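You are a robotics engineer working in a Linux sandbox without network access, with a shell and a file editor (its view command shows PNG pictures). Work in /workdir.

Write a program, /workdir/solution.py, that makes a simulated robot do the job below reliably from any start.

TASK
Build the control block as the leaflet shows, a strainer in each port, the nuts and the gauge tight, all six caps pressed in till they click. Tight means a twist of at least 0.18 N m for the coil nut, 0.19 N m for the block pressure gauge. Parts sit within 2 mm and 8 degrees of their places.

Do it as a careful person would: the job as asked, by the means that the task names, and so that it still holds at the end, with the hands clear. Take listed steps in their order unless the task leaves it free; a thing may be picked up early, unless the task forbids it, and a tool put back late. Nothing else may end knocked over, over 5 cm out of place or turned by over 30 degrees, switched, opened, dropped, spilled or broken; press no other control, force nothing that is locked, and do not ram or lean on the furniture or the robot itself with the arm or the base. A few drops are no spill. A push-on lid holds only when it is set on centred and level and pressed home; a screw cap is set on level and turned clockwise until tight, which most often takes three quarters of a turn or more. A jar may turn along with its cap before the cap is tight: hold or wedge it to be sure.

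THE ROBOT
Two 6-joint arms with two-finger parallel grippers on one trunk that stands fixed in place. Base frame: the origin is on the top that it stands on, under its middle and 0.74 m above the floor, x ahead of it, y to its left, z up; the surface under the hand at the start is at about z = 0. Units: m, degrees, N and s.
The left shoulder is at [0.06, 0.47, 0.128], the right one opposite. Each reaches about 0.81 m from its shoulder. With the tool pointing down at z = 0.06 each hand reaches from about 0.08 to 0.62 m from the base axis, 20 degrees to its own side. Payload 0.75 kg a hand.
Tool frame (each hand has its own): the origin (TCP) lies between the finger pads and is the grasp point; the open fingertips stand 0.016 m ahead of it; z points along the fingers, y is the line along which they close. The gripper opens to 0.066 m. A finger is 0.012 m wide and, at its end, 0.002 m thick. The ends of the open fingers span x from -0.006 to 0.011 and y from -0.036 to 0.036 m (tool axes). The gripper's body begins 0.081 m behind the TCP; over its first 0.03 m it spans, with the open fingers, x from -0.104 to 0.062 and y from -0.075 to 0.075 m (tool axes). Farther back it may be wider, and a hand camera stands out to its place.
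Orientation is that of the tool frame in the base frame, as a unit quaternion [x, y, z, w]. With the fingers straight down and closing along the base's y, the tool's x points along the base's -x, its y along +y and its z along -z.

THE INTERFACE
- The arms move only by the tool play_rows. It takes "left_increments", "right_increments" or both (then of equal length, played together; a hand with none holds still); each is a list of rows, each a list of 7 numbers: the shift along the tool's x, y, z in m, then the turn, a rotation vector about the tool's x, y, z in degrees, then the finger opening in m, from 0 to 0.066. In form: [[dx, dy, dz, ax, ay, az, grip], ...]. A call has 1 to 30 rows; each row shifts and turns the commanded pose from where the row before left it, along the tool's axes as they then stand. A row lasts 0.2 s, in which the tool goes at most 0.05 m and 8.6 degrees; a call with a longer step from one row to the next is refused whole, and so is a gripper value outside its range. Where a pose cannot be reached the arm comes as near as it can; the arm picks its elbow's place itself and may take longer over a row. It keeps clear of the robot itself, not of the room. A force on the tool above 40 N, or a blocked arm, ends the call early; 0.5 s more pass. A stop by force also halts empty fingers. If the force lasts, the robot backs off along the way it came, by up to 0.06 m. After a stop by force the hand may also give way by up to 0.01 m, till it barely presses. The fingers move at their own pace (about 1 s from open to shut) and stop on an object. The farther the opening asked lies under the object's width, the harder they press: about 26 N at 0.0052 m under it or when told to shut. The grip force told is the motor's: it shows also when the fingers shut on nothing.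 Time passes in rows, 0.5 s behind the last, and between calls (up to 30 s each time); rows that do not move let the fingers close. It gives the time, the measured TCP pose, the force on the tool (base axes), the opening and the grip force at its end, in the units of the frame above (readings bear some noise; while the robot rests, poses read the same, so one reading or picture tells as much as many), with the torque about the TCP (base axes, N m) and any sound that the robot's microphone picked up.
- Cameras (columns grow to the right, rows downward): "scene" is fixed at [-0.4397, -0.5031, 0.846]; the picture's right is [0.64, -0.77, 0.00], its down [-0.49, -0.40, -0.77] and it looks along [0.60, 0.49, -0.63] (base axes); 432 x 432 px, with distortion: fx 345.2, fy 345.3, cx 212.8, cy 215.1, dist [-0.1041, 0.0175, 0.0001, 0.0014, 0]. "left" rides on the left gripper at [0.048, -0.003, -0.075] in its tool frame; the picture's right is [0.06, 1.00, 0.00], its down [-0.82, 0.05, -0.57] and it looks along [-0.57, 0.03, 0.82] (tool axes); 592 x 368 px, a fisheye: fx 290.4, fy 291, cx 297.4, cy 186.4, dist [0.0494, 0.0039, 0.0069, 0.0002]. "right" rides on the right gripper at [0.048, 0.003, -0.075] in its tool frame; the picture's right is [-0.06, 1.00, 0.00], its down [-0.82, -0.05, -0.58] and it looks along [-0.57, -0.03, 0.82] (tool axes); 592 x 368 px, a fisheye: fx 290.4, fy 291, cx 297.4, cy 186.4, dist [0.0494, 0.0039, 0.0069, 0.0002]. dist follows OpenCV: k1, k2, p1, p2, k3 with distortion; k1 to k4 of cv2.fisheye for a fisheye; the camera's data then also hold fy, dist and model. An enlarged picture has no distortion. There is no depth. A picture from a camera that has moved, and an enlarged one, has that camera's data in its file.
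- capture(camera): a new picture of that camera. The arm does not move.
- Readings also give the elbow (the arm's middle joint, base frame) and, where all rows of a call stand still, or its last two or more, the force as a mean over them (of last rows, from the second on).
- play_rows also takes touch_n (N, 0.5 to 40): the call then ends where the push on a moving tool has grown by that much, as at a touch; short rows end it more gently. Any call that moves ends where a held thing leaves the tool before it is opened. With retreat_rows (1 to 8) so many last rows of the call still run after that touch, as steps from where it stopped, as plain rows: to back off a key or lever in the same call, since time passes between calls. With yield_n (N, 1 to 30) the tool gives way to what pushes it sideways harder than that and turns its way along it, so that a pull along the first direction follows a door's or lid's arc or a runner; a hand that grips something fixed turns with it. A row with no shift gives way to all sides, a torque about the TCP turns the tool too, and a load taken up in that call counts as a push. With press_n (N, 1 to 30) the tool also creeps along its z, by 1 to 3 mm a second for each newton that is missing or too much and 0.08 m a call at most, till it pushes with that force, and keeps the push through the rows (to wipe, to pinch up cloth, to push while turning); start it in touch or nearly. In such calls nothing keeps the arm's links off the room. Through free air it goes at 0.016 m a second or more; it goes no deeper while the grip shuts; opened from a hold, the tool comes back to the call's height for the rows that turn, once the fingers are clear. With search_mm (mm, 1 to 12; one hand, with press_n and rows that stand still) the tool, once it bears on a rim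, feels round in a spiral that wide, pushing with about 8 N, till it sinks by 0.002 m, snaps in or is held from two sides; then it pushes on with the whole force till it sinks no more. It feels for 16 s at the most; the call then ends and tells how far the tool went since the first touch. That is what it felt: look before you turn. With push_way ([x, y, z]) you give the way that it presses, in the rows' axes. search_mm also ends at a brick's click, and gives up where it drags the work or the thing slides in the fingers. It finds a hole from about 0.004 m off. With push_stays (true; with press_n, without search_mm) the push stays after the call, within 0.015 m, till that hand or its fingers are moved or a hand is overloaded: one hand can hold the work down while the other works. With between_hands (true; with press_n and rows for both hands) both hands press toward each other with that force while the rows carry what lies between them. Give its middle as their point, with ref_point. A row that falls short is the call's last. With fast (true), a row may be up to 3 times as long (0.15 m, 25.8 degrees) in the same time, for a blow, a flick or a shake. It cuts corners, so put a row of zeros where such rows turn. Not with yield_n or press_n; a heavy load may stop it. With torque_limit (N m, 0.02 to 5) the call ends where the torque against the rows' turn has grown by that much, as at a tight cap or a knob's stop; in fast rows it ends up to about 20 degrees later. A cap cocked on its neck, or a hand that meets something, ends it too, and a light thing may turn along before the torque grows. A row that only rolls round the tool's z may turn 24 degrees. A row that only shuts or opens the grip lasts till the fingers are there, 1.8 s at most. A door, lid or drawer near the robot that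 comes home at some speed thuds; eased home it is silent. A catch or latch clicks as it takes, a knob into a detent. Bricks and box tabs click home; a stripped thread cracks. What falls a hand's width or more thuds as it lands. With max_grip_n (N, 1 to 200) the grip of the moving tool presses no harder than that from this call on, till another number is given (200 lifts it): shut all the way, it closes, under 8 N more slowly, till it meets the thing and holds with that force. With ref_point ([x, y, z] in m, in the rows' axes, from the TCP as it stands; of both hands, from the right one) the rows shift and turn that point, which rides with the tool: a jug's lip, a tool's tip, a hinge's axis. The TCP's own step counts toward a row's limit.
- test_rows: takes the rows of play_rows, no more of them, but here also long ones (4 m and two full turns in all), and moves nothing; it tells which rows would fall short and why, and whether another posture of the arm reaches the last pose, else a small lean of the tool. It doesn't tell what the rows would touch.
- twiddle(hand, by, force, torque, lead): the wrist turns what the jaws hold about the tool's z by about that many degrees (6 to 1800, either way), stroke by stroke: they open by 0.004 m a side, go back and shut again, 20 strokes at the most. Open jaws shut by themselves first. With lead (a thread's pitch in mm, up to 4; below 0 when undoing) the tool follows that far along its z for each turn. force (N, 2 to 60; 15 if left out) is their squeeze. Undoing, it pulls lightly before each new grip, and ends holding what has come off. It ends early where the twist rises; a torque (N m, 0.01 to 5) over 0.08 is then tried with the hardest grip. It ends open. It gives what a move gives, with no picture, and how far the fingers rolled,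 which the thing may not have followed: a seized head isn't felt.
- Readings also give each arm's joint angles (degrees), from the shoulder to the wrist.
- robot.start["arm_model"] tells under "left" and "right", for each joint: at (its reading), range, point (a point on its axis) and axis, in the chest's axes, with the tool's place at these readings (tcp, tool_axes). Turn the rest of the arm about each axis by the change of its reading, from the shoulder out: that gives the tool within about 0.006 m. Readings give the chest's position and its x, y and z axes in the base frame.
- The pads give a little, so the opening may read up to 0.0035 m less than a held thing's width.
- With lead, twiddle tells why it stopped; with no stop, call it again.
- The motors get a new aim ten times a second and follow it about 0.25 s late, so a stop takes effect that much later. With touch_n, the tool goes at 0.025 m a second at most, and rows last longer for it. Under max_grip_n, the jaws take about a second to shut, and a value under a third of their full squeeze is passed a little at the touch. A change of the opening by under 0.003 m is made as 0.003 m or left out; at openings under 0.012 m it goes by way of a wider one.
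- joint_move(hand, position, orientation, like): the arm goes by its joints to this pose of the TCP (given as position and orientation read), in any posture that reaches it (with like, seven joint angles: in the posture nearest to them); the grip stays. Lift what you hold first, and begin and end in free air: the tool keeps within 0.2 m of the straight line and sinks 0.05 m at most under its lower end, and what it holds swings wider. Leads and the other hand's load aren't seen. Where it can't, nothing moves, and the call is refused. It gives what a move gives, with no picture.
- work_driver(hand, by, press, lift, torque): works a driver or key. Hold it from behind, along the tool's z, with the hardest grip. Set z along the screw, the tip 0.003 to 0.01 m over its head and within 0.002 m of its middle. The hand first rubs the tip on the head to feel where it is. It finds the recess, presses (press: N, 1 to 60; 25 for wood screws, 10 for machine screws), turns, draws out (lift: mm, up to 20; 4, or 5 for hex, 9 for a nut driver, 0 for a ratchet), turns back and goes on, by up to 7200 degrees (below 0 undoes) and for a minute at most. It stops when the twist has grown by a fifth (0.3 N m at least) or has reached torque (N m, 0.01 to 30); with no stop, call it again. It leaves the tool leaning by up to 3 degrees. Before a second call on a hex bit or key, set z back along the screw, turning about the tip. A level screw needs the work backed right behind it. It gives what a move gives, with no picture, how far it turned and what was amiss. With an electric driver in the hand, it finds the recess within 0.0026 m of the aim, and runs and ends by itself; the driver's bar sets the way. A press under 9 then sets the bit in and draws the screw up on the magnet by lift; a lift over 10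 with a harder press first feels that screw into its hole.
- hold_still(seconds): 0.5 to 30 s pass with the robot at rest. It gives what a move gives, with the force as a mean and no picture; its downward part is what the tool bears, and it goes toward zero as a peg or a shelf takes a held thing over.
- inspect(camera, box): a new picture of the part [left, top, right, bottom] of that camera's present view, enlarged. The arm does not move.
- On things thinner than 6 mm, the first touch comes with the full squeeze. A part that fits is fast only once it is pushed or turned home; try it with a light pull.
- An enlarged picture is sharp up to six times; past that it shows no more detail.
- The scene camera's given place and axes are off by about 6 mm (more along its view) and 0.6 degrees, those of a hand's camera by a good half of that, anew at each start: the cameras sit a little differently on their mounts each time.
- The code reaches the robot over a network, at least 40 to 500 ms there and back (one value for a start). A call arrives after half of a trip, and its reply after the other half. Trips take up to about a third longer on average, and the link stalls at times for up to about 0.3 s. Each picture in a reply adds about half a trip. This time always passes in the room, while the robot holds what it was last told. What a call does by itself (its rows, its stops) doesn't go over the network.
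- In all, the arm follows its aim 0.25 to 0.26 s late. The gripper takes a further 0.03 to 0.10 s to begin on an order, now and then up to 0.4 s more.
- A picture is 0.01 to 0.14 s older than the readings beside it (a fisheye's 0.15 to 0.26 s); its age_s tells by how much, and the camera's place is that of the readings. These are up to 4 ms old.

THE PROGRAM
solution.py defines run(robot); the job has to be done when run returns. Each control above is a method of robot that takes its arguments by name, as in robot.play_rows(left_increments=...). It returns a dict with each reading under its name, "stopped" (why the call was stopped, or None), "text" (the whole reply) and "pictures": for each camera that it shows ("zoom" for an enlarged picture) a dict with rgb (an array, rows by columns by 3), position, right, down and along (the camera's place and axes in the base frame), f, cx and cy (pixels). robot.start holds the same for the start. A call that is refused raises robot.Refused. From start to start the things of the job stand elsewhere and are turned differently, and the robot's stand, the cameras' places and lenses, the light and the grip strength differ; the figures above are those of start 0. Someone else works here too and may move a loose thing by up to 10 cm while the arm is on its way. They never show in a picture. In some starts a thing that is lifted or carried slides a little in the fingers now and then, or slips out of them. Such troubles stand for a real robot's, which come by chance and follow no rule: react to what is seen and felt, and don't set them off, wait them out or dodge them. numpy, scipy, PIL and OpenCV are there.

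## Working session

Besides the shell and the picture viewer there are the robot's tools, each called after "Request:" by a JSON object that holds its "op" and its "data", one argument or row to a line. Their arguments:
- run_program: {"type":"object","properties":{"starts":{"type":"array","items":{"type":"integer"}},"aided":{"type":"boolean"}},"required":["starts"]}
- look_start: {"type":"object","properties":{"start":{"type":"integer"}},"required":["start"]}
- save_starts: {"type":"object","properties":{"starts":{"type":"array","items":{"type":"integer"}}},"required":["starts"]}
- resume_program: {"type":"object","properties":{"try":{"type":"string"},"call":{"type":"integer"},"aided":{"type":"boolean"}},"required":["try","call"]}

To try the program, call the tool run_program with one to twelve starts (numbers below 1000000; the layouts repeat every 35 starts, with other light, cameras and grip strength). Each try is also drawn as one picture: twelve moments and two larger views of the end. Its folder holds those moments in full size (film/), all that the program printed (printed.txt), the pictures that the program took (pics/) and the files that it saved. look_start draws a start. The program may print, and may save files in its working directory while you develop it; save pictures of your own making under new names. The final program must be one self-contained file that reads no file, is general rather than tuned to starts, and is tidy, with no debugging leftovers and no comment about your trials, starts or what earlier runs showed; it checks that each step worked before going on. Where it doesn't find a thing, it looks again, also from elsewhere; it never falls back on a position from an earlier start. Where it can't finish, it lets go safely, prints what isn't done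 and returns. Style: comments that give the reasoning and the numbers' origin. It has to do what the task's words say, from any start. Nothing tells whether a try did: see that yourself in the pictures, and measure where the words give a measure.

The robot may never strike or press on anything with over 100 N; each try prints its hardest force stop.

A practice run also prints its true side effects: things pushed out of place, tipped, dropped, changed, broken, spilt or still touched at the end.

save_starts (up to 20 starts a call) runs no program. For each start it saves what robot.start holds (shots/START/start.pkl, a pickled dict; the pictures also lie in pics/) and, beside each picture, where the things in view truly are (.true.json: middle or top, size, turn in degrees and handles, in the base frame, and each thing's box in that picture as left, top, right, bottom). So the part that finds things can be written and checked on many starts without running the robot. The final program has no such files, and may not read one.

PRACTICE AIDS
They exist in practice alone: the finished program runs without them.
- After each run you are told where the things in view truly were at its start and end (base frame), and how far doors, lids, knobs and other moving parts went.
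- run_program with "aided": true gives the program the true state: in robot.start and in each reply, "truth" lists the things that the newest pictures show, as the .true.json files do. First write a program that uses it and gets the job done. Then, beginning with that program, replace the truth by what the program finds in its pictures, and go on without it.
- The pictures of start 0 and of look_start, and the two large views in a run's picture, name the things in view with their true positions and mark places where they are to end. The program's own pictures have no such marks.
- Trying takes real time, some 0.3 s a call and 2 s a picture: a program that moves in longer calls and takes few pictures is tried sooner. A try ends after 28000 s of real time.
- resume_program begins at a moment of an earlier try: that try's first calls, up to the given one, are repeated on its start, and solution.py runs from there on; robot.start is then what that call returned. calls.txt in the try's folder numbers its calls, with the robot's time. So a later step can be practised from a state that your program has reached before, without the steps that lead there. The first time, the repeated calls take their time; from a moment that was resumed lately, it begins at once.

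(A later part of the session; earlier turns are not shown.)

```bash
cd /workdir; cat dev/src/40_room.py dev/src/50_detect.py
```

```text
# ---------------------------------------------------------------- keeping clear of things

class Solid:
    """A box, or a cylinder about its own z if it is round."""

    def __init__(self, T, low, high, round=False):
        low, high = np.array(low, float), np.array(high, float)
        self.half, self.round = (high - low) / 2, round
        self.middle = apply(T, (low + high) / 2)
        self.axes = T[:3, :3]
        ring = ([rz(a)[:2, 0] * 1.04 for a in np.arange(12) * 30 * DEG] if round
                else itertools.product((-1, 1), (-1, 1)))
        self.corners = self.middle + (np.array([(x, y, z) for x, y in ring for z in (-1, 1)]) * self.half) @ self.axes.T
        self.low, self.high = self.corners.min(0), self.corners.max(0)
        self.corners[:, 2] = np.maximum(self.corners[:, 2], 0)  # what lies under the table hides nothing

    def distance(self, X):
        Y = np.abs((X - self.middle) @ self.axes)
        if self.round:
            d = [np.hypot(Y[..., 0], Y[..., 1]) - self.half[0], Y[..., 2] - self.half[2]]
        else:
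            d = [Y[..., k] - self.half[k] for k in range(3)]
        return np.sqrt(sum(np.maximum(e, 0) ** 2 for e in d)) + np.minimum(np.maximum.reduce(d), 0)


def post(T, foot, radius, height):
    return Solid(T, np.array(foot) - (radius, radius, 0), np.array(foot) + (radius, radius, height), round=True)


def block_solids(T):
    solids = [Solid(T, (-0.055, -0.135, 0), (0.055, 0.135, BLOCK_TOP)),
              Solid(T, (-0.065, -0.160, 0), (0.065, 0.160, 0.012)),
              Solid(T, (0.046, -0.060, 0), (0.052, 0.126, 0.080))]
    solids += [post(T, (x, y, 0), 0.0075, 0.020) for x in (-0.054, 0.054) for y in (-0.149, 0.149)]
    solids += [post(T, stem, radius, height) for stem in STEMS for radius, height in ((0.0065, 0.071), (0.014, 0.007))]
    return solids


LEAFLET_FOOT, RACK_SIZE = (0.19, 0.42), (0.06, 0.19)


def leaflet_solids(T):
    """The leaflet's board leans back by 30 degrees from the front edge of its foot; props stand behind it."""
    board = T @ pose((-LEAFLET_FOOT[0] / 2, 0, 0.002), ry(30 * DEG))
    return [Solid(board, (-0.002, -0.212, 0), (0.16, 0.212, 0.335))]


def rack_solids(T):
    return [Solid(T, (-0.031, -0.096, 0), (0.031, 0.096, 0.021))]


def robot_solids():
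    """The camera pole and the two arm bases, 5 mm stouter than they are, as no picture has placed them."""
    here = np.eye(4)
    return [post(here, (0, 0, 0), 0.036, 1.0), post(here, (0, 0, 0), 0.055, 0.085)] + [
        post(here, (*shoulder(hand)[:2], 0), radius, height)
        for hand in SIDE for radius, height in ((0.113, 0.02), (0.075, 0.16))]


def finger_balls(width):
    """Balls (x, y, z, radius) in the tool frame that cover the fingers."""
    balls = []
    for z in (0.0145, 0.011, 0.006, 0.0, -0.007, -0.015, -0.024, -0.034, -0.046, -0.060, -0.074):
        half = np.interp(z, (-0.075, -0.045, 0.016), (0.022, 0.027, 0.0055))
        inner, outer = np.interp(z, (-0.055, 0.016), (0.007, 0)), np.interp(z, (-0.04, 0.016), (0.026, 0.003))
        radius = (outer - inner) / 2
        for x in np.linspace(radius - half, half - radius, 3):
            balls += [(x, side * (width / 2 + inner + radius), z, radius * 1.1) for side in (-1, 1)]
    return np.array(balls)


# The fingers' rail, the bracket on the -x side, the camera on the +x side and the wrist.
BODY_BALLS = np.array(
    [(x, y, -0.093, 0.018) for x in (-0.012, 0.012) for y in np.linspace(-0.066, 0.066, 7)]
    + [(x, y, z, 0.02) for x, z in ((-0.098, -0.110), (-0.075, -0.112), (-0.100, -0.130), (-0.05, -0.125))
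       for y in (-0.01, 0.01)]
    + [(0.05, 0, -0.08, 0.019), (0.045, 0, -0.105, 0.02)] + [(0, 0, z, 0.045) for z in (-0.13, -0.165, -0.2)])
WIDE_HAND = np.r_[finger_balls(OPEN), BODY_BALLS]


def clearance(arm, q, balls, solids):
    """For each row of joint angles, the least gap (up to 4 cm) of the forearm and the tool's balls to the solids."""
    elbow, wrist, tool = links(arm.hand, q + arm.offsets)
    X = np.concatenate([balls[:, :3] @ tool[:, :3, :3].swapaxes(1, 2) + tool[:, None, :3, 3],
                        np.linspace(wrist, elbow, 7, axis=1)], 1)
    X, radius = apply(arm.base, X), np.r_[balls[:, 3], [0.04] * 7]
    low, high = (X - radius[:, None]).min(1) - 0.04, (X + radius[:, None]).max(1) + 0.04
    gap = np.full(len(q), 0.04)
    for solid in solids:
        near = ((low < solid.high) & (high > solid.low)).all(1)
        if near.any():
            gap[near] = np.minimum(gap[near], (solid.distance(X[near]) - radius).min(1))
    return gap


def level_slab(top):
    return Solid(np.eye(4), (-2, -2, -1), (2, 2, top))


def within_reach(arm, T):
    """T, with the fingers leaned away from the shoulder as little as makes it reachable."""
    across = unit(np.cross(T[:3, 3] - shoulder(arm.hand), EZ))
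    for lean in np.arange(0, 60, 3) * DEG:
        leaned = pose(T[:3, 3], turn(across * lean) @ T[:3, :3])
        q = arm.joints_for(leaned)
        if q[2] > JOINT_LOW[2] + 8 * DEG and q[4] < JOINT_HIGH[4] - 2 * DEG:
            return leaned
    return T


LEVERS = np.array([0.6, 0.6, 0.45, 0.2, 0.25, 0.12])  # metres that a radian of each joint moves the hand at most


def plan_route(arm, goal, solids, balls):
    """Joint waypoints from here to the pose `goal`: the shortest free way through a set of way stations.

    The arm trails its aim by up to about 15 mm, so the margin is 18 mm once the ends are left.
    """
    ends = np.array([arm.q, arm.joints_for(goal)])
    if not arm.allows(ends[1]):
        raise Setback("a pose is out of reach")
    snug = clearance(arm, ends, balls, solids) - 2 * MM

    def free(q):
        away = np.abs(q[:, None] - ends) @ LEVERS
        margin = np.minimum((snug + 0.1 * np.maximum(away - 0.03, 0)).min(1), 0.018)
        return clearance(arm, q, balls, solids) >= margin

    def passable(a, b):
        return free(np.linspace(a, b, 2 + int(np.abs(b - a) @ LEVERS / 0.012))).all()

    if passable(*ends):
        return [ends[1]]
    stations = [arm.joints_for(within_reach(arm, moved(T, EZ * height)))
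                for T in (arm.tool, goal) for height in (0.025, 0.05, 0.08, 0.12, 0.17, 0.23)]
    for x, y, z in itertools.product((0.18, 0.27, 0.38), (0.12, 0.25, 0.4), (0.11, 0.19, 0.28)):
        q = arm.joints_for(within_reach(arm, pose((x, -y * SIDE[arm.hand], z), downward(0))))
        stations += [np.r_[q[:5], roll] for roll in (*ends[:, 5], 0)]
    stations = np.array(stations)
    stations = np.r_[ends, stations[arm.allows(stations) & free(stations)]]
    length, checked = norm((stations[:, None] - stations) * LEVERS, axis=2) + 0.02, set()
    for _ in range(400):  # legs are checked only when the shortest way wants them
        previous, route = dijkstra(length, indices=0, return_predecessors=True)[1], [1]
        while route[0] > 0:
            route.insert(0, previous[route[0]])
        if route[0] < 0:
            break
        for leg in set(zip(route, route[1:])) - checked:
            checked.add(leg)
            if not passable(*stations[list(leg)]):
                length[leg] = length[leg[::-1]] = np.inf
        if np.isfinite(length[route[:-1], route[1:]]).all():
            return list(stations[route[1:]])
    raise Setback("no free way for the arm")
# ---------------------------------------------------------------- finding things on the table

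TABLE_COLOUR = np.array([124, 158, 189])  # the blue mat's usual shade, for pictures that show little of it


def colour_masks(view, hidden):
    """Sorts the pixels by colour relative to the table's, which takes out exposure and colour cast.

    `warm` and `green` are logarithms of colour ratios. Measured in pictures under many lights:
    table 0, 0; grey 0.43, 0; brass 1.2, 0.15; yellow 1.6, 0.5; red 1.5, -0.55; green 0.15, 0.65.
    """
    rgb = view.rgb.astype(np.float32) + 8  # the offset calms the noise in dark pixels
    few = rgb[::4, ::4][hidden[::4, ::4] == 0]
    r, g, b = few.T
    few = few[(b > 1.2 * r) & (b > g) & (g > 70) & (g * g > 0.87 * r * b)]  # not the block's violet-blue plate
    r, light, b = np.log(rgb / np.float32(np.median(few, 0) if len(few) > 300 else TABLE_COLOUR)).transpose(2, 0, 1)
    warm, green = r - b, light - (r + b) / 2
    masks = {"green": (green > 0.22) & (warm < 0.6),
             "red": (green < -0.2) & (warm > 0.6),
             "yellow": (warm > 0.6) & (green > np.maximum(0.15, 0.3 * (warm - 0.43))),
             "black": (warm < 0.7) & (green < 0.22) & ((light < -1.2) | (light < -0.5) & (warm > 0.27))}
    coloured = np.any(list(masks.values()), 0)
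    masks["brass"] = (warm > 0.65) & ~coloured
    masks["metal"] = (warm > 0.24) & ~coloured | masks["yellow"]  # overexposed brass looks yellow
    masks["table"] = (np.abs(warm) < 0.2) & (np.abs(green) < 0.1) & (light > -0.9)
    return {name: (mask & (hidden == 0)).astype(np.uint8) for name, mask in masks.items()}


PERCHED = -1  # the rest of a part that lies on something or against it, at any angle


def underside(shape, T):
    """The level on which a part at the pose T rests: the table's or the block's top, if it is near one."""
    low = apply(T, shape.corners)[:, 2].min()
    return next((level for level in (0, BLOCK_TOP + Calibration.FOOT) if -6 * MM < low - level < 2.5 * MM), low)


class Part:
    """A loose part at the pose T, lying in its shape's rest number `rest`; `weight` is how well it was seen."""

    def __init__(self, shape, T, rest=0, weight=0.0):
        self.shape, self.T, self.rest, self.weight = shape, T, rest, weight

    @property
    def middle(self):
        return apply(self.T, self.shape.middle)

    def lumps(self):
        return [apply(self.T, lump) for lump in self.shape.lumps]

    def solids(self):
        return [Solid(self.T, lump.min(0), lump.max(0), self.shape.round) for lump in self.shape.lumps]

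    def refit(self, view, sideways, upward, angle, reaches):
        """Fits the part's pose to the picture, with these doubts; only a perched part may tilt."""
        seen_from, T, middle = inv(view.camera), self.T, self.middle
        tilt = angle if self.rest == PERCHED else 1e-4
        fit = self.shape.fit(view, lambda x: seen_from @ pivoted(middle, nudge(x)) @ T,
                             (sideways, sideways, upward, tilt, tilt, angle), reaches)
        self.T = view.camera @ fit.T
        return fit

    def settle(self, eye):
        """Slides the part along the line of sight, where it is least well placed, onto the level under it."""
        ray = eye - self.middle
        self.T = moved(self.T, ray / ray[2] * (underside(self.shape, self.T) - apply(self.T, self.shape.corners)[:, 2].min()))

    def showing(self, view, hidden):
        """The pixels of the part's silhouette that are not hidden, and their share of the whole."""
        silhouette = view.cover(self.lumps(), view.camera) > 0
        Y = apply(inv(view.camera) @ self.T, self.shape.corners)
        if Y[:, 2].min() < 0.01 or not silhouette.any():
            return silhouette, 0.0
        uv = np.float32(view.pixels(Y))
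        framed, whole = (cv2.contourArea(cv2.convexHull(corners)) for corners in (uv.clip(0, view.size - 1), uv))
        pixels = silhouette & (hidden == 0)
        return pixels, framed / whole * pixels.sum() / silhouette.sum()


def lumps_of(parts):
    return [lump for part in parts for lump in part.lumps()]


class Blob:
    """A patch of one colour in a picture, which may go on behind the pixels `hidden`."""

    def __init__(self, view, contour, hidden):
        self.view, self.hidden = view, hidden
        self.pixels = cv2.drawContours(np.zeros_like(hidden), [contour], 0, 1, -1) > hidden
        self.centre = np.array(cv2.minEnclosingCircle(contour)[0])

    def slide(self, parts):
        """Moves each part on its own level to where its silhouette covers the blob best; returns the overlaps."""
        view, shape, seen_from, overlaps = self.view, parts[0].shape, inv(self.view.camera), []
        zoom = 16 * view.on_level(self.centre, parts[0].middle[2])[1] / (shape.span * view.f)
        window = np.c_[np.eye(2) * zoom, 40 - zoom * self.centre]  # the part fills about 32 px of 80
        inside, unknown = (cv2.warpAffine(np.float32(mask), window, (80, 80), borderValue=border)
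                           for mask, border in ((self.pixels, 0), (self.hidden, 1)))
        outside = np.maximum(1 - inside - unknown, 0)
        for part in parts:
            middle, stamp = part.middle, np.zeros((56, 56), np.uint8)
            T = seen_from @ moved(part.T, view.on_level(self.centre, middle[2])[0] - middle)
            for lump in shape.lumps:
                uv = (view.pixels(apply(T, lump)) - self.centre) * zoom + 28
                cv2.fillConvexPoly(stamp, cv2.convexHull(np.round(uv * 8).astype(np.int32)), 255, cv2.LINE_8, 3)
            stamp = cv2.blur(stamp, (3, 3)).astype(np.float32) ** 2 / 255 ** 2  # takes off the drawn border
            hit, miss = (cv2.matchTemplate(mask, stamp, cv2.TM_CCORR) for mask in (inside, outside))
            _, best, _, at = cv2.minMaxLoc(hit / (inside.sum() + miss + 1e-6))
            part.T = moved(part.T, view.on_level(self.centre + (np.array(at) - 12) / zoom, middle[2])[0] - middle)
            overlaps.append(best)
        return np.array(overlaps)

    def refit(self, part, upward):
        """Fits the part to the edges; returns that fit, a score of edges and overlap, and how much shows."""
        reach = max(4, 0.16 * part.shape.span * self.view.f / norm(part.middle - self.view.camera[:3, 3]))
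        fit = part.refit(self.view, 4 * MM, upward, 0.2, np.geomspace(reach, 3, 4))
        pixels, showing = part.showing(self.view, self.hidden)
        return fit, (pixels & self.pixels).sum() / ((pixels | self.pixels).sum() + 1) * (0.5 + 0.5 * fit.score), showing


def promising(parts, overlaps, most):
    """The numbers of the guesses that overlap best, without those that lie much as a better one does."""
    chosen = []
    for n in np.argsort(-overlaps):
        if overlaps[n] < max(0.55, overlaps.max() - 0.1) or len(chosen) == most:
            break
        if all(norm(rotvec(inv(parts[k].T) @ parts[n].T)) > 45 * DEG for k in chosen):
            chosen.append(n)
    return chosen


def explain_blob(blob, shapes):
    """The part at rest on the table that explains the blob best by silhouette and edges, or None."""
    best, best_score = None, 0.5
    for shape in shapes:
        parts = [Part(shape, pose(R=rz(yaw)) @ lying, rest) for rest, lying in enumerate(shape.rests)
                 for yaw in np.arange(1 if shape.spins(rest) else 18) * 20 * DEG]
        for n in promising(parts, blob.slide(parts), 5):
            fit, score, showing = blob.refit(parts[n], 0.01 * MM)
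            score += 0.03 * (parts[n].rest == 0)
            if score > best_score and fit.share > 0.45:
                # A half-hidden part is easily taken for another one, or for lying another way.
                parts[n].weight = (score * showing) ** 3 / norm(parts[n].middle - blob.view.camera[:3, 3])
                best, best_score = parts[n] if showing > 0.6 else None, score
    return best


def crossing(eyes, points):
    """The point nearest to the lines from each eye through its point."""
    across = [np.eye(3) - np.outer(ray, ray) for ray in unit(np.subtract(points, eyes))]
    return np.linalg.solve(sum(across) + 0.01 * np.eye(3),
                           sum(A @ eye for A, eye in zip(across, eyes)) + 0.01 * np.mean(points, 0))


def explain_perched(blobs, shape, level):
    """The part, at any angle and near the given level, that explains its blobs in several pictures; or None."""
    eyes = [blob.view.camera[:3, 3] for blob in blobs]
    middle = crossing(eyes, [blob.view.on_level(blob.centre, level)[0] for blob in blobs])
    turns = [rz(yaw) @ ry(tilt) @ rz(spin) for tilt in np.arange(13) * 15 * DEG
             for yaw in np.linspace(0, 2 * np.pi, 1 + int(20 * np.sin(tilt)), endpoint=False)
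             for spin in np.arange(1 if shape.round else 16) * 22.5 * DEG]
    guesses = [[Part(shape, pose(middle - R @ shape.middle, R), PERCHED) for R in turns] for _ in blobs]
    overlaps = np.mean([blob.slide(parts) for blob, parts in zip(blobs, guesses)], 0)
    best = None
    for n in promising(guesses[0], overlaps, 8):
        part = guesses[0][n]
        part.T = moved(part.T, crossing(eyes, [parts[n].middle for parts in guesses]) - part.middle)
        scores = [blob.refit(part, 2 * MM)[1] for blob in blobs * 2]
        part.weight = np.mean(scores[len(blobs):])
        if part.weight > (best.weight if best else 0.45):
            best = part
    if best:
        best.settle(np.mean(eyes, 0))
    note('perched', middle, '%.2f' % overlaps.max(), best and best.middle, best and '%.2f' % best.weight)  #D
    return best


def contours_of(mask, noise=3, gaps=3, specks=3):
    """The outlines of a mask's patches, once noise, gaps and then specks of these sizes (px) are gone."""
    for operation, size in ((cv2.MORPH_OPEN, noise), (cv2.MORPH_CLOSE, gaps), (cv2.MORPH_OPEN, specks)):
        mask = cv2.morphologyEx(mask, operation, np.ones((int(size) | 1,) * 2, np.uint8))
        contours = cv2.findContours(mask, cv2.RETR_EXTERNAL, cv2.CHAIN_APPROX_SIMPLE)[0]
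        if operation == cv2.MORPH_CLOSE:  # a bore or a label belongs to its part
            cv2.drawContours(mask, contours, -1, 1, -1)
    return contours


def find_parts(view, masks, hidden):
    """All parts that rest on the table in the picture."""
    found = []
    for colour in ("red", "yellow", "green", "black", "metal"):
        for contour in contours_of(masks[colour]):
            centre, radius = cv2.minEnclosingCircle(contour)
            place, depth = view.on_level(centre, 0.01)
            ray = view.camera[:3, 3] - place
            area, radius = cv2.contourArea(contour) * (depth / view.f) ** 2, radius * depth / view.f
            if area < 80 * MM ** 2 or norm(ray) > 0.6 or ray[2] < 0.55 * norm(ray):
                continue
            blob = Blob(view, contour, hidden)
            brass = masks["brass"][blob.pixels].sum() / (blob.pixels.sum() + 1)
            shapes = [shape for shape in SHAPES if shape.colour == colour and area > 0.4 * shape.span ** 2
                      and radius < 1.6 * shape.span and {NUT: brass > 0.25, STRAINER: 0.05 < brass < 0.75}.get(shape, True)]
            part = explain_blob(blob, shapes)
            if part:
                found.append(part)
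    return found


def telltale(view, shape, hidden):
    """The pixels of a colour that gives the shape away, even against the grey block."""
    return colour_masks(view, hidden)["brass" if shape in (NUT, STRAINER) else shape.colour]


def stray_blobs(view, shape, hidden, distance):
    """Patches of the shape's telltale colour that are about as large as it is at this distance."""
    mask, span = telltale(view, shape, hidden), shape.span * view.f / distance
    if shape is STRAINER:  # only its two rims are brass
        contours = [cv2.convexHull(contour) for contour in contours_of(mask, 1, 1.5 * span, 1)]
    else:
        contours = contours_of(mask, 3, 0.2 * span, 0.25 * span)
    return [Blob(view, contour, hidden) for contour in contours
            if cv2.contourArea(contour) > 0.25 * span ** 2 and cv2.minEnclosingCircle(contour)[1] < 2 * span]


def find_footprint(sights, frame, size, level):
    """The pose of a pale rectangle of known size with bare table round it, or None.

    `sights` are views with their colour masks. They vote on a map round `frame`, near and steep
    views the most; a vote for the table counts double, as a pale pixel may only hide it.
    """
    step, count, band = 0.0025, 440, 6
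    grid = (np.dstack(np.meshgrid(np.arange(count), np.arange(count), [0], indexing="ij"))
            - (count / 2, count / 2, 0)) * step
    votes = np.zeros((2, count, count))
    for view, masks in sights:
        Y = apply(inv(view.camera) @ frame, grid + EZ * level)
        weight = (view.camera[2, 3] / norm(Y, axis=2) ** 2) ** 3 * (Y[..., 2] > 0.02)
        at = view.pixels(np.maximum(Y, (-9, -9, 0.02))).astype(np.float32)
        votes += [share * weight * cv2.remap(masks[name], at, None, cv2.INTER_NEAREST)
                  for name, share in (("metal", 1), ("table", 2))]
    evidence = np.float32((votes[0] - votes[1]) / (votes.sum(0) + 1))
    half, best = np.array(size) / 2 / step, (0.3, None)
    reach = np.arange(-int(norm(half)) - band, int(norm(half)) + band + 1)
    offsets = np.dstack(np.meshgrid(reach, reach, indexing="ij"))
    for yaw in np.arange(-20, 21) * DEG:
        beyond = (np.abs(offsets @ rz(yaw)[:2, :2]) - half).max(2)
        stamp = np.float32(np.clip(-beyond, -1, 1) * (np.abs(beyond) < band))
        score = cv2.filter2D(evidence, -1, stamp / np.abs(stamp).sum(), borderType=cv2.BORDER_CONSTANT)
        if score.max() > best[0]:
            best = score.max(), frame @ pose(grid[np.unravel_index(score.argmax(), score.shape)], rz(yaw))
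    return best[1]
```

```bash
cd /workdir; cat dev/src/60_bench.py
```

```text
# ---------------------------------------------------------------- the bench: what is where, and getting about

def looking_at(point, yaw, lean, distance):
    """The tool pose that has `point` in the camera's free field, 18 degrees off the fingers' way."""
    R = downward(yaw, lean)
    return pose(point - R @ (0.048 - distance * np.sin(18 * DEG), 0, distance * np.cos(18 * DEG) - 0.075), R)


def stock(shape):
    """How many of these the leaflet calls for."""
    return 1 if shape is GAUGE else 3


class Bench:
    """The two arms and all that is known about the things on the table."""

    # Looks at the block for the left arm (mirrored for the right): y on the block, yaw, lean, distance.
    # They turn each wrist joint through most of its range, which tells the joints' offsets apart.
    CALIBRATION_LOOKS = ((0.03, -60, 0, 0.27), (0.05, 0, 0, 0.22), (0.06, 80, 0, 0.22), (0.07, 30, 25, 0.22),
                         (0.08, -60, -25, 0.22), (0, -60, 25, 0.25), (0.06, -150, 20, 0.23),
                         (0.06, -200, 0, 0.21), (0.04, -90, 0, 0.19), (0.10, -60, -10, 0.36))

    def __init__(self, robot):
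        self.arms = [Arm(robot, hand) for hand in SIDE]
        self.calibration = Calibration(self.arms)
        self.fixtures, self.leaflet, self.loose, self.fitted = robot_solids(), [], [], []
        self.unexplored = [level_slab(0.13)]  # until it has been looked at, all that is low may be taken
        self.out, self.wide, self.searches = set(self.arms), {}, 0

    @property
    def block(self):
        return self.calibration.block

    def solids(self, but=None):
        return self.fixtures + self.unexplored + [
            solid for part in self.loose + self.fitted if part is not but for solid in part.solids()]

    def go(self, arm, T, grip=None):
        """Takes an arm to the pose T, once the other one is out of the way."""
        for other in self.out - {arm}:
            self.park(other)
        self.out.add(arm)
        self.travel(arm, T, arm.grip if grip is None else grip)

    def park(self, arm):
        self.travel(arm, pose((0.3, -0.47 * SIDE[arm.hand], 0.3), downward(0)), arm.grip)
        self.out.discard(arm)

    def travel(self, arm, T, grip):
        balls = np.r_[finger_balls(max(grip, arm.width)), BODY_BALLS]
        if arm.load:
            box = list(itertools.product(*np.linspace(arm.load.shape.low, arm.load.shape.high, 3).T))
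            balls = np.r_[balls, np.c_[apply(arm.load.T, box), np.zeros(len(box))]]
        # With the margin, the slab keeps the hand over any part that someone may have moved meanwhile.
        route = plan_route(arm, T, self.solids() + [level_slab(0.04)], balls)
        arm.grip = grip
        arm.follow(route)

    # ---- learning the arms' errors and the place of the block

    def calibrate(self):
        """Finds the block and views it from many sides with each hand; returns the views."""
        for arm in self.arms:
            arm.sync()
        self.find_block()
        # The leaflet's stand has not been seen yet; it would be beyond the block.
        self.unexplored = [Solid(self.block, (0.16, -0.3, 0), (0.4, 0.3, 0.3))]
        views = []
        for arm in self.arms:
            k, good = -SIDE[arm.hand], 0
            for n, (y, yaw, lean, distance) in enumerate(self.CALIBRATION_LOOKS * 2):
                again = n >= len(self.CALIBRATION_LOOKS)
                if again and good >= 7:
                    break
                self.fixtures = robot_solids() + block_solids(self.block)
                T = looking_at(apply(self.block, (0, y * k, BLOCK_TOP)), (yaw - 20 * again) * DEG * k,
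                               lean * DEG, distance + 0.03 * again)
                try:
                    self.go(arm, within_reach(arm, T))
                except Setback:
                    continue
                view = self.wide[arm] = arm.look()
                fit = search_block(view) or fit_block(view, inv(view.camera) @ self.block, 0.005, 0.02, (14, 10, 6, 3, 2))
                if fit.share > 0.6 and fit.count > 80:
                    self.calibration.add(view, fit)
                    good += 1
                views.append(view)
            if good < 5:
                raise Setback(f"the {arm.hand} hand does not see the block well enough")
            arm.mount_doubt = 1.5 * MM
        self.fixtures = robot_solids() + block_solids(self.block)
        return views

    def find_block(self):
        """Looks over the ground that both arms reach, then farther afield."""
        for (x, y), arm in itertools.product(((0.32, 0.05), (0.25, 0), (0.32, 0.2), (0.2, 0.2), (0.4, 0.1)), self.arms):
            k = -SIDE[arm.hand]
            try:
                self.go(arm, within_reach(arm, looking_at(np.array([x, y * k, BLOCK_TOP]), -60 * DEG * k, 0, 0.28)))
            except Setback:
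                continue
            view = arm.look()
            fit = search_block(view)
            if fit:
                self.calibration.add(view, fit)
                return
        raise Setback("the block is nowhere to be seen")

    # ---- looking over the table

    def hidden(self, view, camera=None):
        """The pixels in which the fingers, the fixtures or fitted parts stand."""
        return view.covered([solid.corners for solid in self.fixtures] + lumps_of(self.fitted), camera)

    def hiding(self, view, shape, point, but=None):
        """The pixels in which something hides a part at `point`, or may be taken for it."""
        if shape is GAUGE:  # it is as pale as the block
            return self.hidden(view)
        others = [part for part in self.loose + self.fitted if part is not but]
        alike = view.covered(lumps_of(part for part in others if part.shape.colour == shape.colour))
        higher = [np.maximum(solid.corners, (-9, -9, point[2])) for solid in block_solids(self.block) + robot_solids()
                  if solid.high[2] > point[2]]
        in_front = cv2.dilate(telltale(view, shape, alike), np.ones((9, 9), np.uint8))
        return alike | (view.covered(higher + lumps_of(others)) > in_front)

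    def cells(self, step):
        """Places on the table that an arm can get at."""
        X = np.array([(x, y, 0) for x in np.arange(-0.03, 0.63, step) for y in np.arange(-0.6, 0.61, step)])
        X = X[np.min([norm(X - shoulder(hand), axis=1) for hand in SIDE], 0) < 0.68]
        return X[np.min([solid.distance(X) for solid in self.fixtures], 0) > 0.008]

    def open_spots(self, shape, near):
        """Up to seven places on the table, 7 cm apart, with room for a part; those near `near` come first."""
        cells, spots = self.cells(0.02), []
        room = np.min([solid.distance(cells + EZ * 0.01) for solid in self.solids()], 0) - shape.span
        appeal = np.minimum(room, 0.04) - 0.12 * norm((cells - near) * (2, 1, 0), axis=1)
        appeal[room < 0.01] = -np.inf
        while len(spots) < 7 and np.isfinite(appeal.max()):
            spots.append(cells[appeal.argmax()])
            appeal[norm(cells - spots[-1], axis=1) < 0.07] = -np.inf
        return spots

    def in_sight(self, view, camera, cells):
        """On which cells a part would be seen whole, and not too much aslant."""
        hidden = np.pad(self.hidden(view, camera)[::4, ::4], 1, constant_values=1)
        hidden = cv2.dilate(hidden, np.ones((7, 7), np.uint8))
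        seen = unit(camera[:3, 3] - cells)[:, 2] > np.cos(42 * DEG)
        for z in (0, 0.03):
            Y = np.maximum(apply(inv(camera), cells + EZ * z), (-9, -9, MM))
            at = np.clip(view.pixels(Y) / 4 + 1, 0, len(hidden) - 1).astype(int)
            seen &= hidden[at[:, 1], at[:, 0]] == 0
        return seen

    def scan(self, cells, interest, distance=0.32):
        """Yields wide views, each time the one that shows the most unseen interest for the least travel."""
        options, solids = [], self.solids()
        for arm, x, y in itertools.product(self.arms, (0.05, 0.18, 0.31, 0.44, 0.55), (0, 0.12, 0.25, 0.38, 0.5)):
            for yaw in np.arange(8) * 45 * DEG + self.searches:  # each search looks from new sides
                T = within_reach(arm, looking_at(np.array([x, -y * SIDE[arm.hand], 0]), yaw, -10 * DEG, distance))
                q, view = arm.joints_for(T), self.wide[arm]
                if arm.allows(q) and clearance(arm, q[None], WIDE_HAND, solids) > 0.025:
                    options.append((arm, T, q, self.in_sight(view, T @ view.in_tool, cells)))
        while options:
            gains = [interest[seen].sum() / (1 + 2 * (arm not in self.out) + np.abs(q - arm.q).max() / 2)
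                     for arm, _, q, seen in options]
            arm, T, q, seen = options.pop(int(np.argmax(gains)))
            if interest[seen].sum() < 2:
                return
            try:
                self.go(arm, T, OPEN)
            except Setback:
                continue
            view = arm.look()
            interest = interest * ~self.in_sight(view, view.camera, cells)
            yield view

    def survey(self, views):
        """Completes the calibration's views to a map of the leaflet, the rack and the parts."""
        cells = self.cells(0.025)
        unseen = ~np.any([self.in_sight(view, view.camera, cells) for view in views], 0)
        views = views + list(itertools.islice(self.scan(cells, unseen * 1.0), 16))
        for size, level, solids in ((LEAFLET_FOOT, 0, leaflet_solids), (RACK_SIZE, 0.01, rack_solids)):
            T = find_footprint(((view, colour_masks(view, self.hidden(view))) for view in views), self.block, size, level)
            if T is not None:
                self.fixtures += solids(T)
                if size == LEAFLET_FOOT:
                    self.leaflet, self.unexplored = solids(T), []
        for view in views:
            self.update(view)

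    def missing(self, shape):
        known = self.loose + self.fitted + [arm.load for arm in self.arms if arm.load]
        return stock(shape) - sum(part.shape is shape for part in known)

    def look_anew(self, point, distance, before):
        """A view of a point with a clear line of sight, unlike the views `before`, for little travel; or None."""
        options, solids = [], self.solids()
        for arm, yaw, lean in itertools.product(self.arms, np.arange(12) * 30 * DEG, (10 * DEG, -10 * DEG)):
            T = within_reach(arm, looking_at(point, yaw + self.searches, lean, distance))
            q, ray = arm.joints_for(T), unit(apply(T, arm.lens[:3, 3]) - point)
            if arm.allows(q) and clearance(arm, q[None], WIDE_HAND, solids) > 0.02 and apply(inv(T), point)[0] < 0.03:
                line = point + np.linspace(0.025, 0.15, 12)[:, None] * ray
                gap = min(0.02, *(solid.distance(line).min() for solid in solids if solid not in self.unexplored))
                novelty = min([0.7] + [angle_between(ray, view.camera[:3, 3] - point) for view in before])
                options.append((novelty + 30 * gap - 0.25 * (arm not in self.out) - 0.03 * np.abs(q - arm.q).max(), arm, T))
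        for _, arm, T in sorted(options, key=lambda option: -option[0])[:6]:
            try:
                self.go(arm, T, OPEN)
            except Setback:
                continue
            return arm.look(point, distance / 2.5)

    def over_block(self):
        """Yields two views each of both ends of the block and of its middle."""
        for y in (0.085, -0.085, 0):
            views = []
            while len(views) < 2 and (view := self.look_anew(apply(self.block, (0, y, BLOCK_TOP)), 0.26, views)):
                views.append(view)
                yield view

    def search(self, shape, near=None):
        """Looks for missing parts of a shape: round the point `near`, on the block, then all over the table."""
        cells, studied = self.cells(0.02), []
        interest = np.ones(len(cells))
        if near is not None:
            interest += 200 * np.exp(-norm((cells - near)[:, :2], axis=1) / 0.05)
        self.searches += 1
        self.unexplored.append(Solid(self.block, (-0.02, -0.06, 0), (0.05, 0.12, STEM_TOP + shape.span)))  # it may hang there
        table = self.scan(cells, interest, 0.28)
        for view in itertools.chain(itertools.islice(table, 3), self.over_block(), table):
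            self.update(view)
            for point in self.strays(view, shape, cells):
                if self.missing(shape) > 0 and all(norm(point - other) > 0.025 for other in studied):
                    studied.append(point)
                    self.study(shape, view, point)
            if self.missing(shape) <= 0:
                break
        self.unexplored.pop()

    def strays(self, view, shape, cells):
        """Places within reach where the picture shows the shape's colour and no known thing explains it."""
        hidden = self.hiding(view, shape, EZ) | view.covered([solid.corners for solid in self.leaflet + robot_solids()])
        eye, points = view.camera[:3, 3], []
        for blob in stray_blobs(view, shape, hidden, eye[2]):
            line = np.linspace(eye, view.on_level(blob.centre, 0)[0], 100)
            gaps = np.min([solid.distance(line) for solid in self.fixtures + [level_slab(0)] if not solid.round], 0)
            point = line[np.argmax(gaps < 0.5 * shape.span)]
            if norm((cells - point)[:, :2], axis=1).min() < 0.08 and unit(eye - point)[2] > 0.6:
                points.append(point)
        return points

    def study(self, shape, view, point):
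        """Follows up what a view shows towards `point`, and takes it into the map if it has that shape.

        Each further view adds a line of sight, so the next one can be aimed at where these cross.
        """
        note('study', shape.name, point)  #D
        views, eyes, points, blobs = [view], [view.camera[:3, 3]], [point], []
        while len(blobs) < 3 and len(views) < 3 + len(eyes) and len(views) < 7:
            view = self.look_anew(point, 0.18 + shape.span, views)
            if view is None:
                break
            views.append(view)
            self.update(view)
            if self.missing(shape) <= 0:
                return
            view.hidden, eye, matches = self.hiding(view, shape, point), view.camera[:3, 3], []
            for blob in stray_blobs(view, shape, view.hidden, apply(inv(view.camera), point)[2]):
                seen = view.on_level(blob.centre, point[2])[0]
                middle = crossing(eyes + [eye], points + [seen])
                off = norm(np.cross(middle - eye, unit(seen - eye))) + 0.1 * norm(middle - point)
                if off < 0.4 * shape.span + 0.008 and -0.01 < middle[2] < 0.17:
                    matches.append((off, blob, seen, middle))
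            if matches:
                _, blob, seen, middle = min(matches, key=lambda match: match[0])
                blobs += [blob] * int(norm(middle - point) < 0.035)  # farther off, the frame may cut it
                eyes, points, point = eyes + [eye], points + [seen], middle
            note('  aim', len(matches), point, view=view)  #D
        part = len(blobs) > 1 and explain_perched(blobs, shape, point[2])
        if part:
            self.loose.append(part)

    def reconsider(self, part):
        """Forgets a part and what lies next to it, and looks there anew."""
        view = self.look_anew(part.middle, 0.22, [])
        for other in self.loose:
            other.weight *= norm(other.middle - part.middle) > 0.06
        self.loose.remove(part)
        if view:
            self.update(view)

    def update(self, view):
        """Takes a view into the map of loose parts."""
        hidden = self.hidden(view)
        masks = colour_masks(view, hidden)
        found = [part for part in find_parts(view, masks, hidden) if part.weight > 0.3]
        for part in self.loose[:]:
            pixels, showing = part.showing(view, hidden)
            # From afar, the arm's remaining error may shift a small part's picture by half its size.
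            if showing > 0.5 and unit(view.camera[:3, 3] - part.middle)[2] > 0.7:
                if masks["table"][cv2.dilate(np.uint8(pixels), np.ones((7, 7), np.uint8)) > hidden].mean() > 0.9:
                    self.loose.remove(part)
        for part in sorted(found, key=lambda part: part.weight):
            rivals = [other for other in self.loose
                      if norm((other.middle - part.middle)[:2]) < 0.55 * (other.shape.span + part.shape.span)]
            if all(other.weight * 0.8 < part.weight for other in rivals):
                self.loose = [other for other in self.loose if other not in rivals] + [part]
        for shape in SHAPES:  # there are no spare parts, so the least well seen of too many is stale or false
            for _ in range(-self.missing(shape)):
                self.loose.remove(min((part for part in self.loose if part.shape is shape),
                                      key=lambda part: (part in found, part.weight)))

    def confirm(self, view, planned):
        """The part that a close view shows where `planned` was expected, measured finely."""
        planned.weight, shape = 0, planned.shape
        if planned.rest != PERCHED:
            self.update(view)
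        for part in self.loose:
            if part.shape is shape and part.rest == planned.rest and norm(part.middle - planned.middle) < 0.015:
                if shape.reversible and planned.T[:3, 2] @ part.T[:3, 2] < 0:
                    part.T = part.T @ shape.flip
                if shape.round:
                    part.T = pose(part.T[:3, 3], swing(planned.T[:3, 2], part.T[:3, 2]) @ planned.T[:3, :3])
                if norm(rotvec(inv(planned.T) @ part.T)) > 15 * DEG:
                    break
                view.hidden = self.hiding(view, shape, part.middle, part)
                before = part.T  #D
                fit = part.refit(view, 3 * MM, 2 * MM, 0.1, (24, 14, 8, 4, 3))
                note('confirm', fit, offset(pose(part.middle), part.T @ inv(before if part is planned else planned.T) @ pose(part.middle)), 'new' * (part is not planned), view=view, fit=(shape, fit.T))  #D
                if fit.share > 0.5:
                    part.settle(view.camera[:3, 3])
                    return part
                self.loose.remove(part)
                break
        raise Setback(f"the {shape.name} is not as it was seen before")
```

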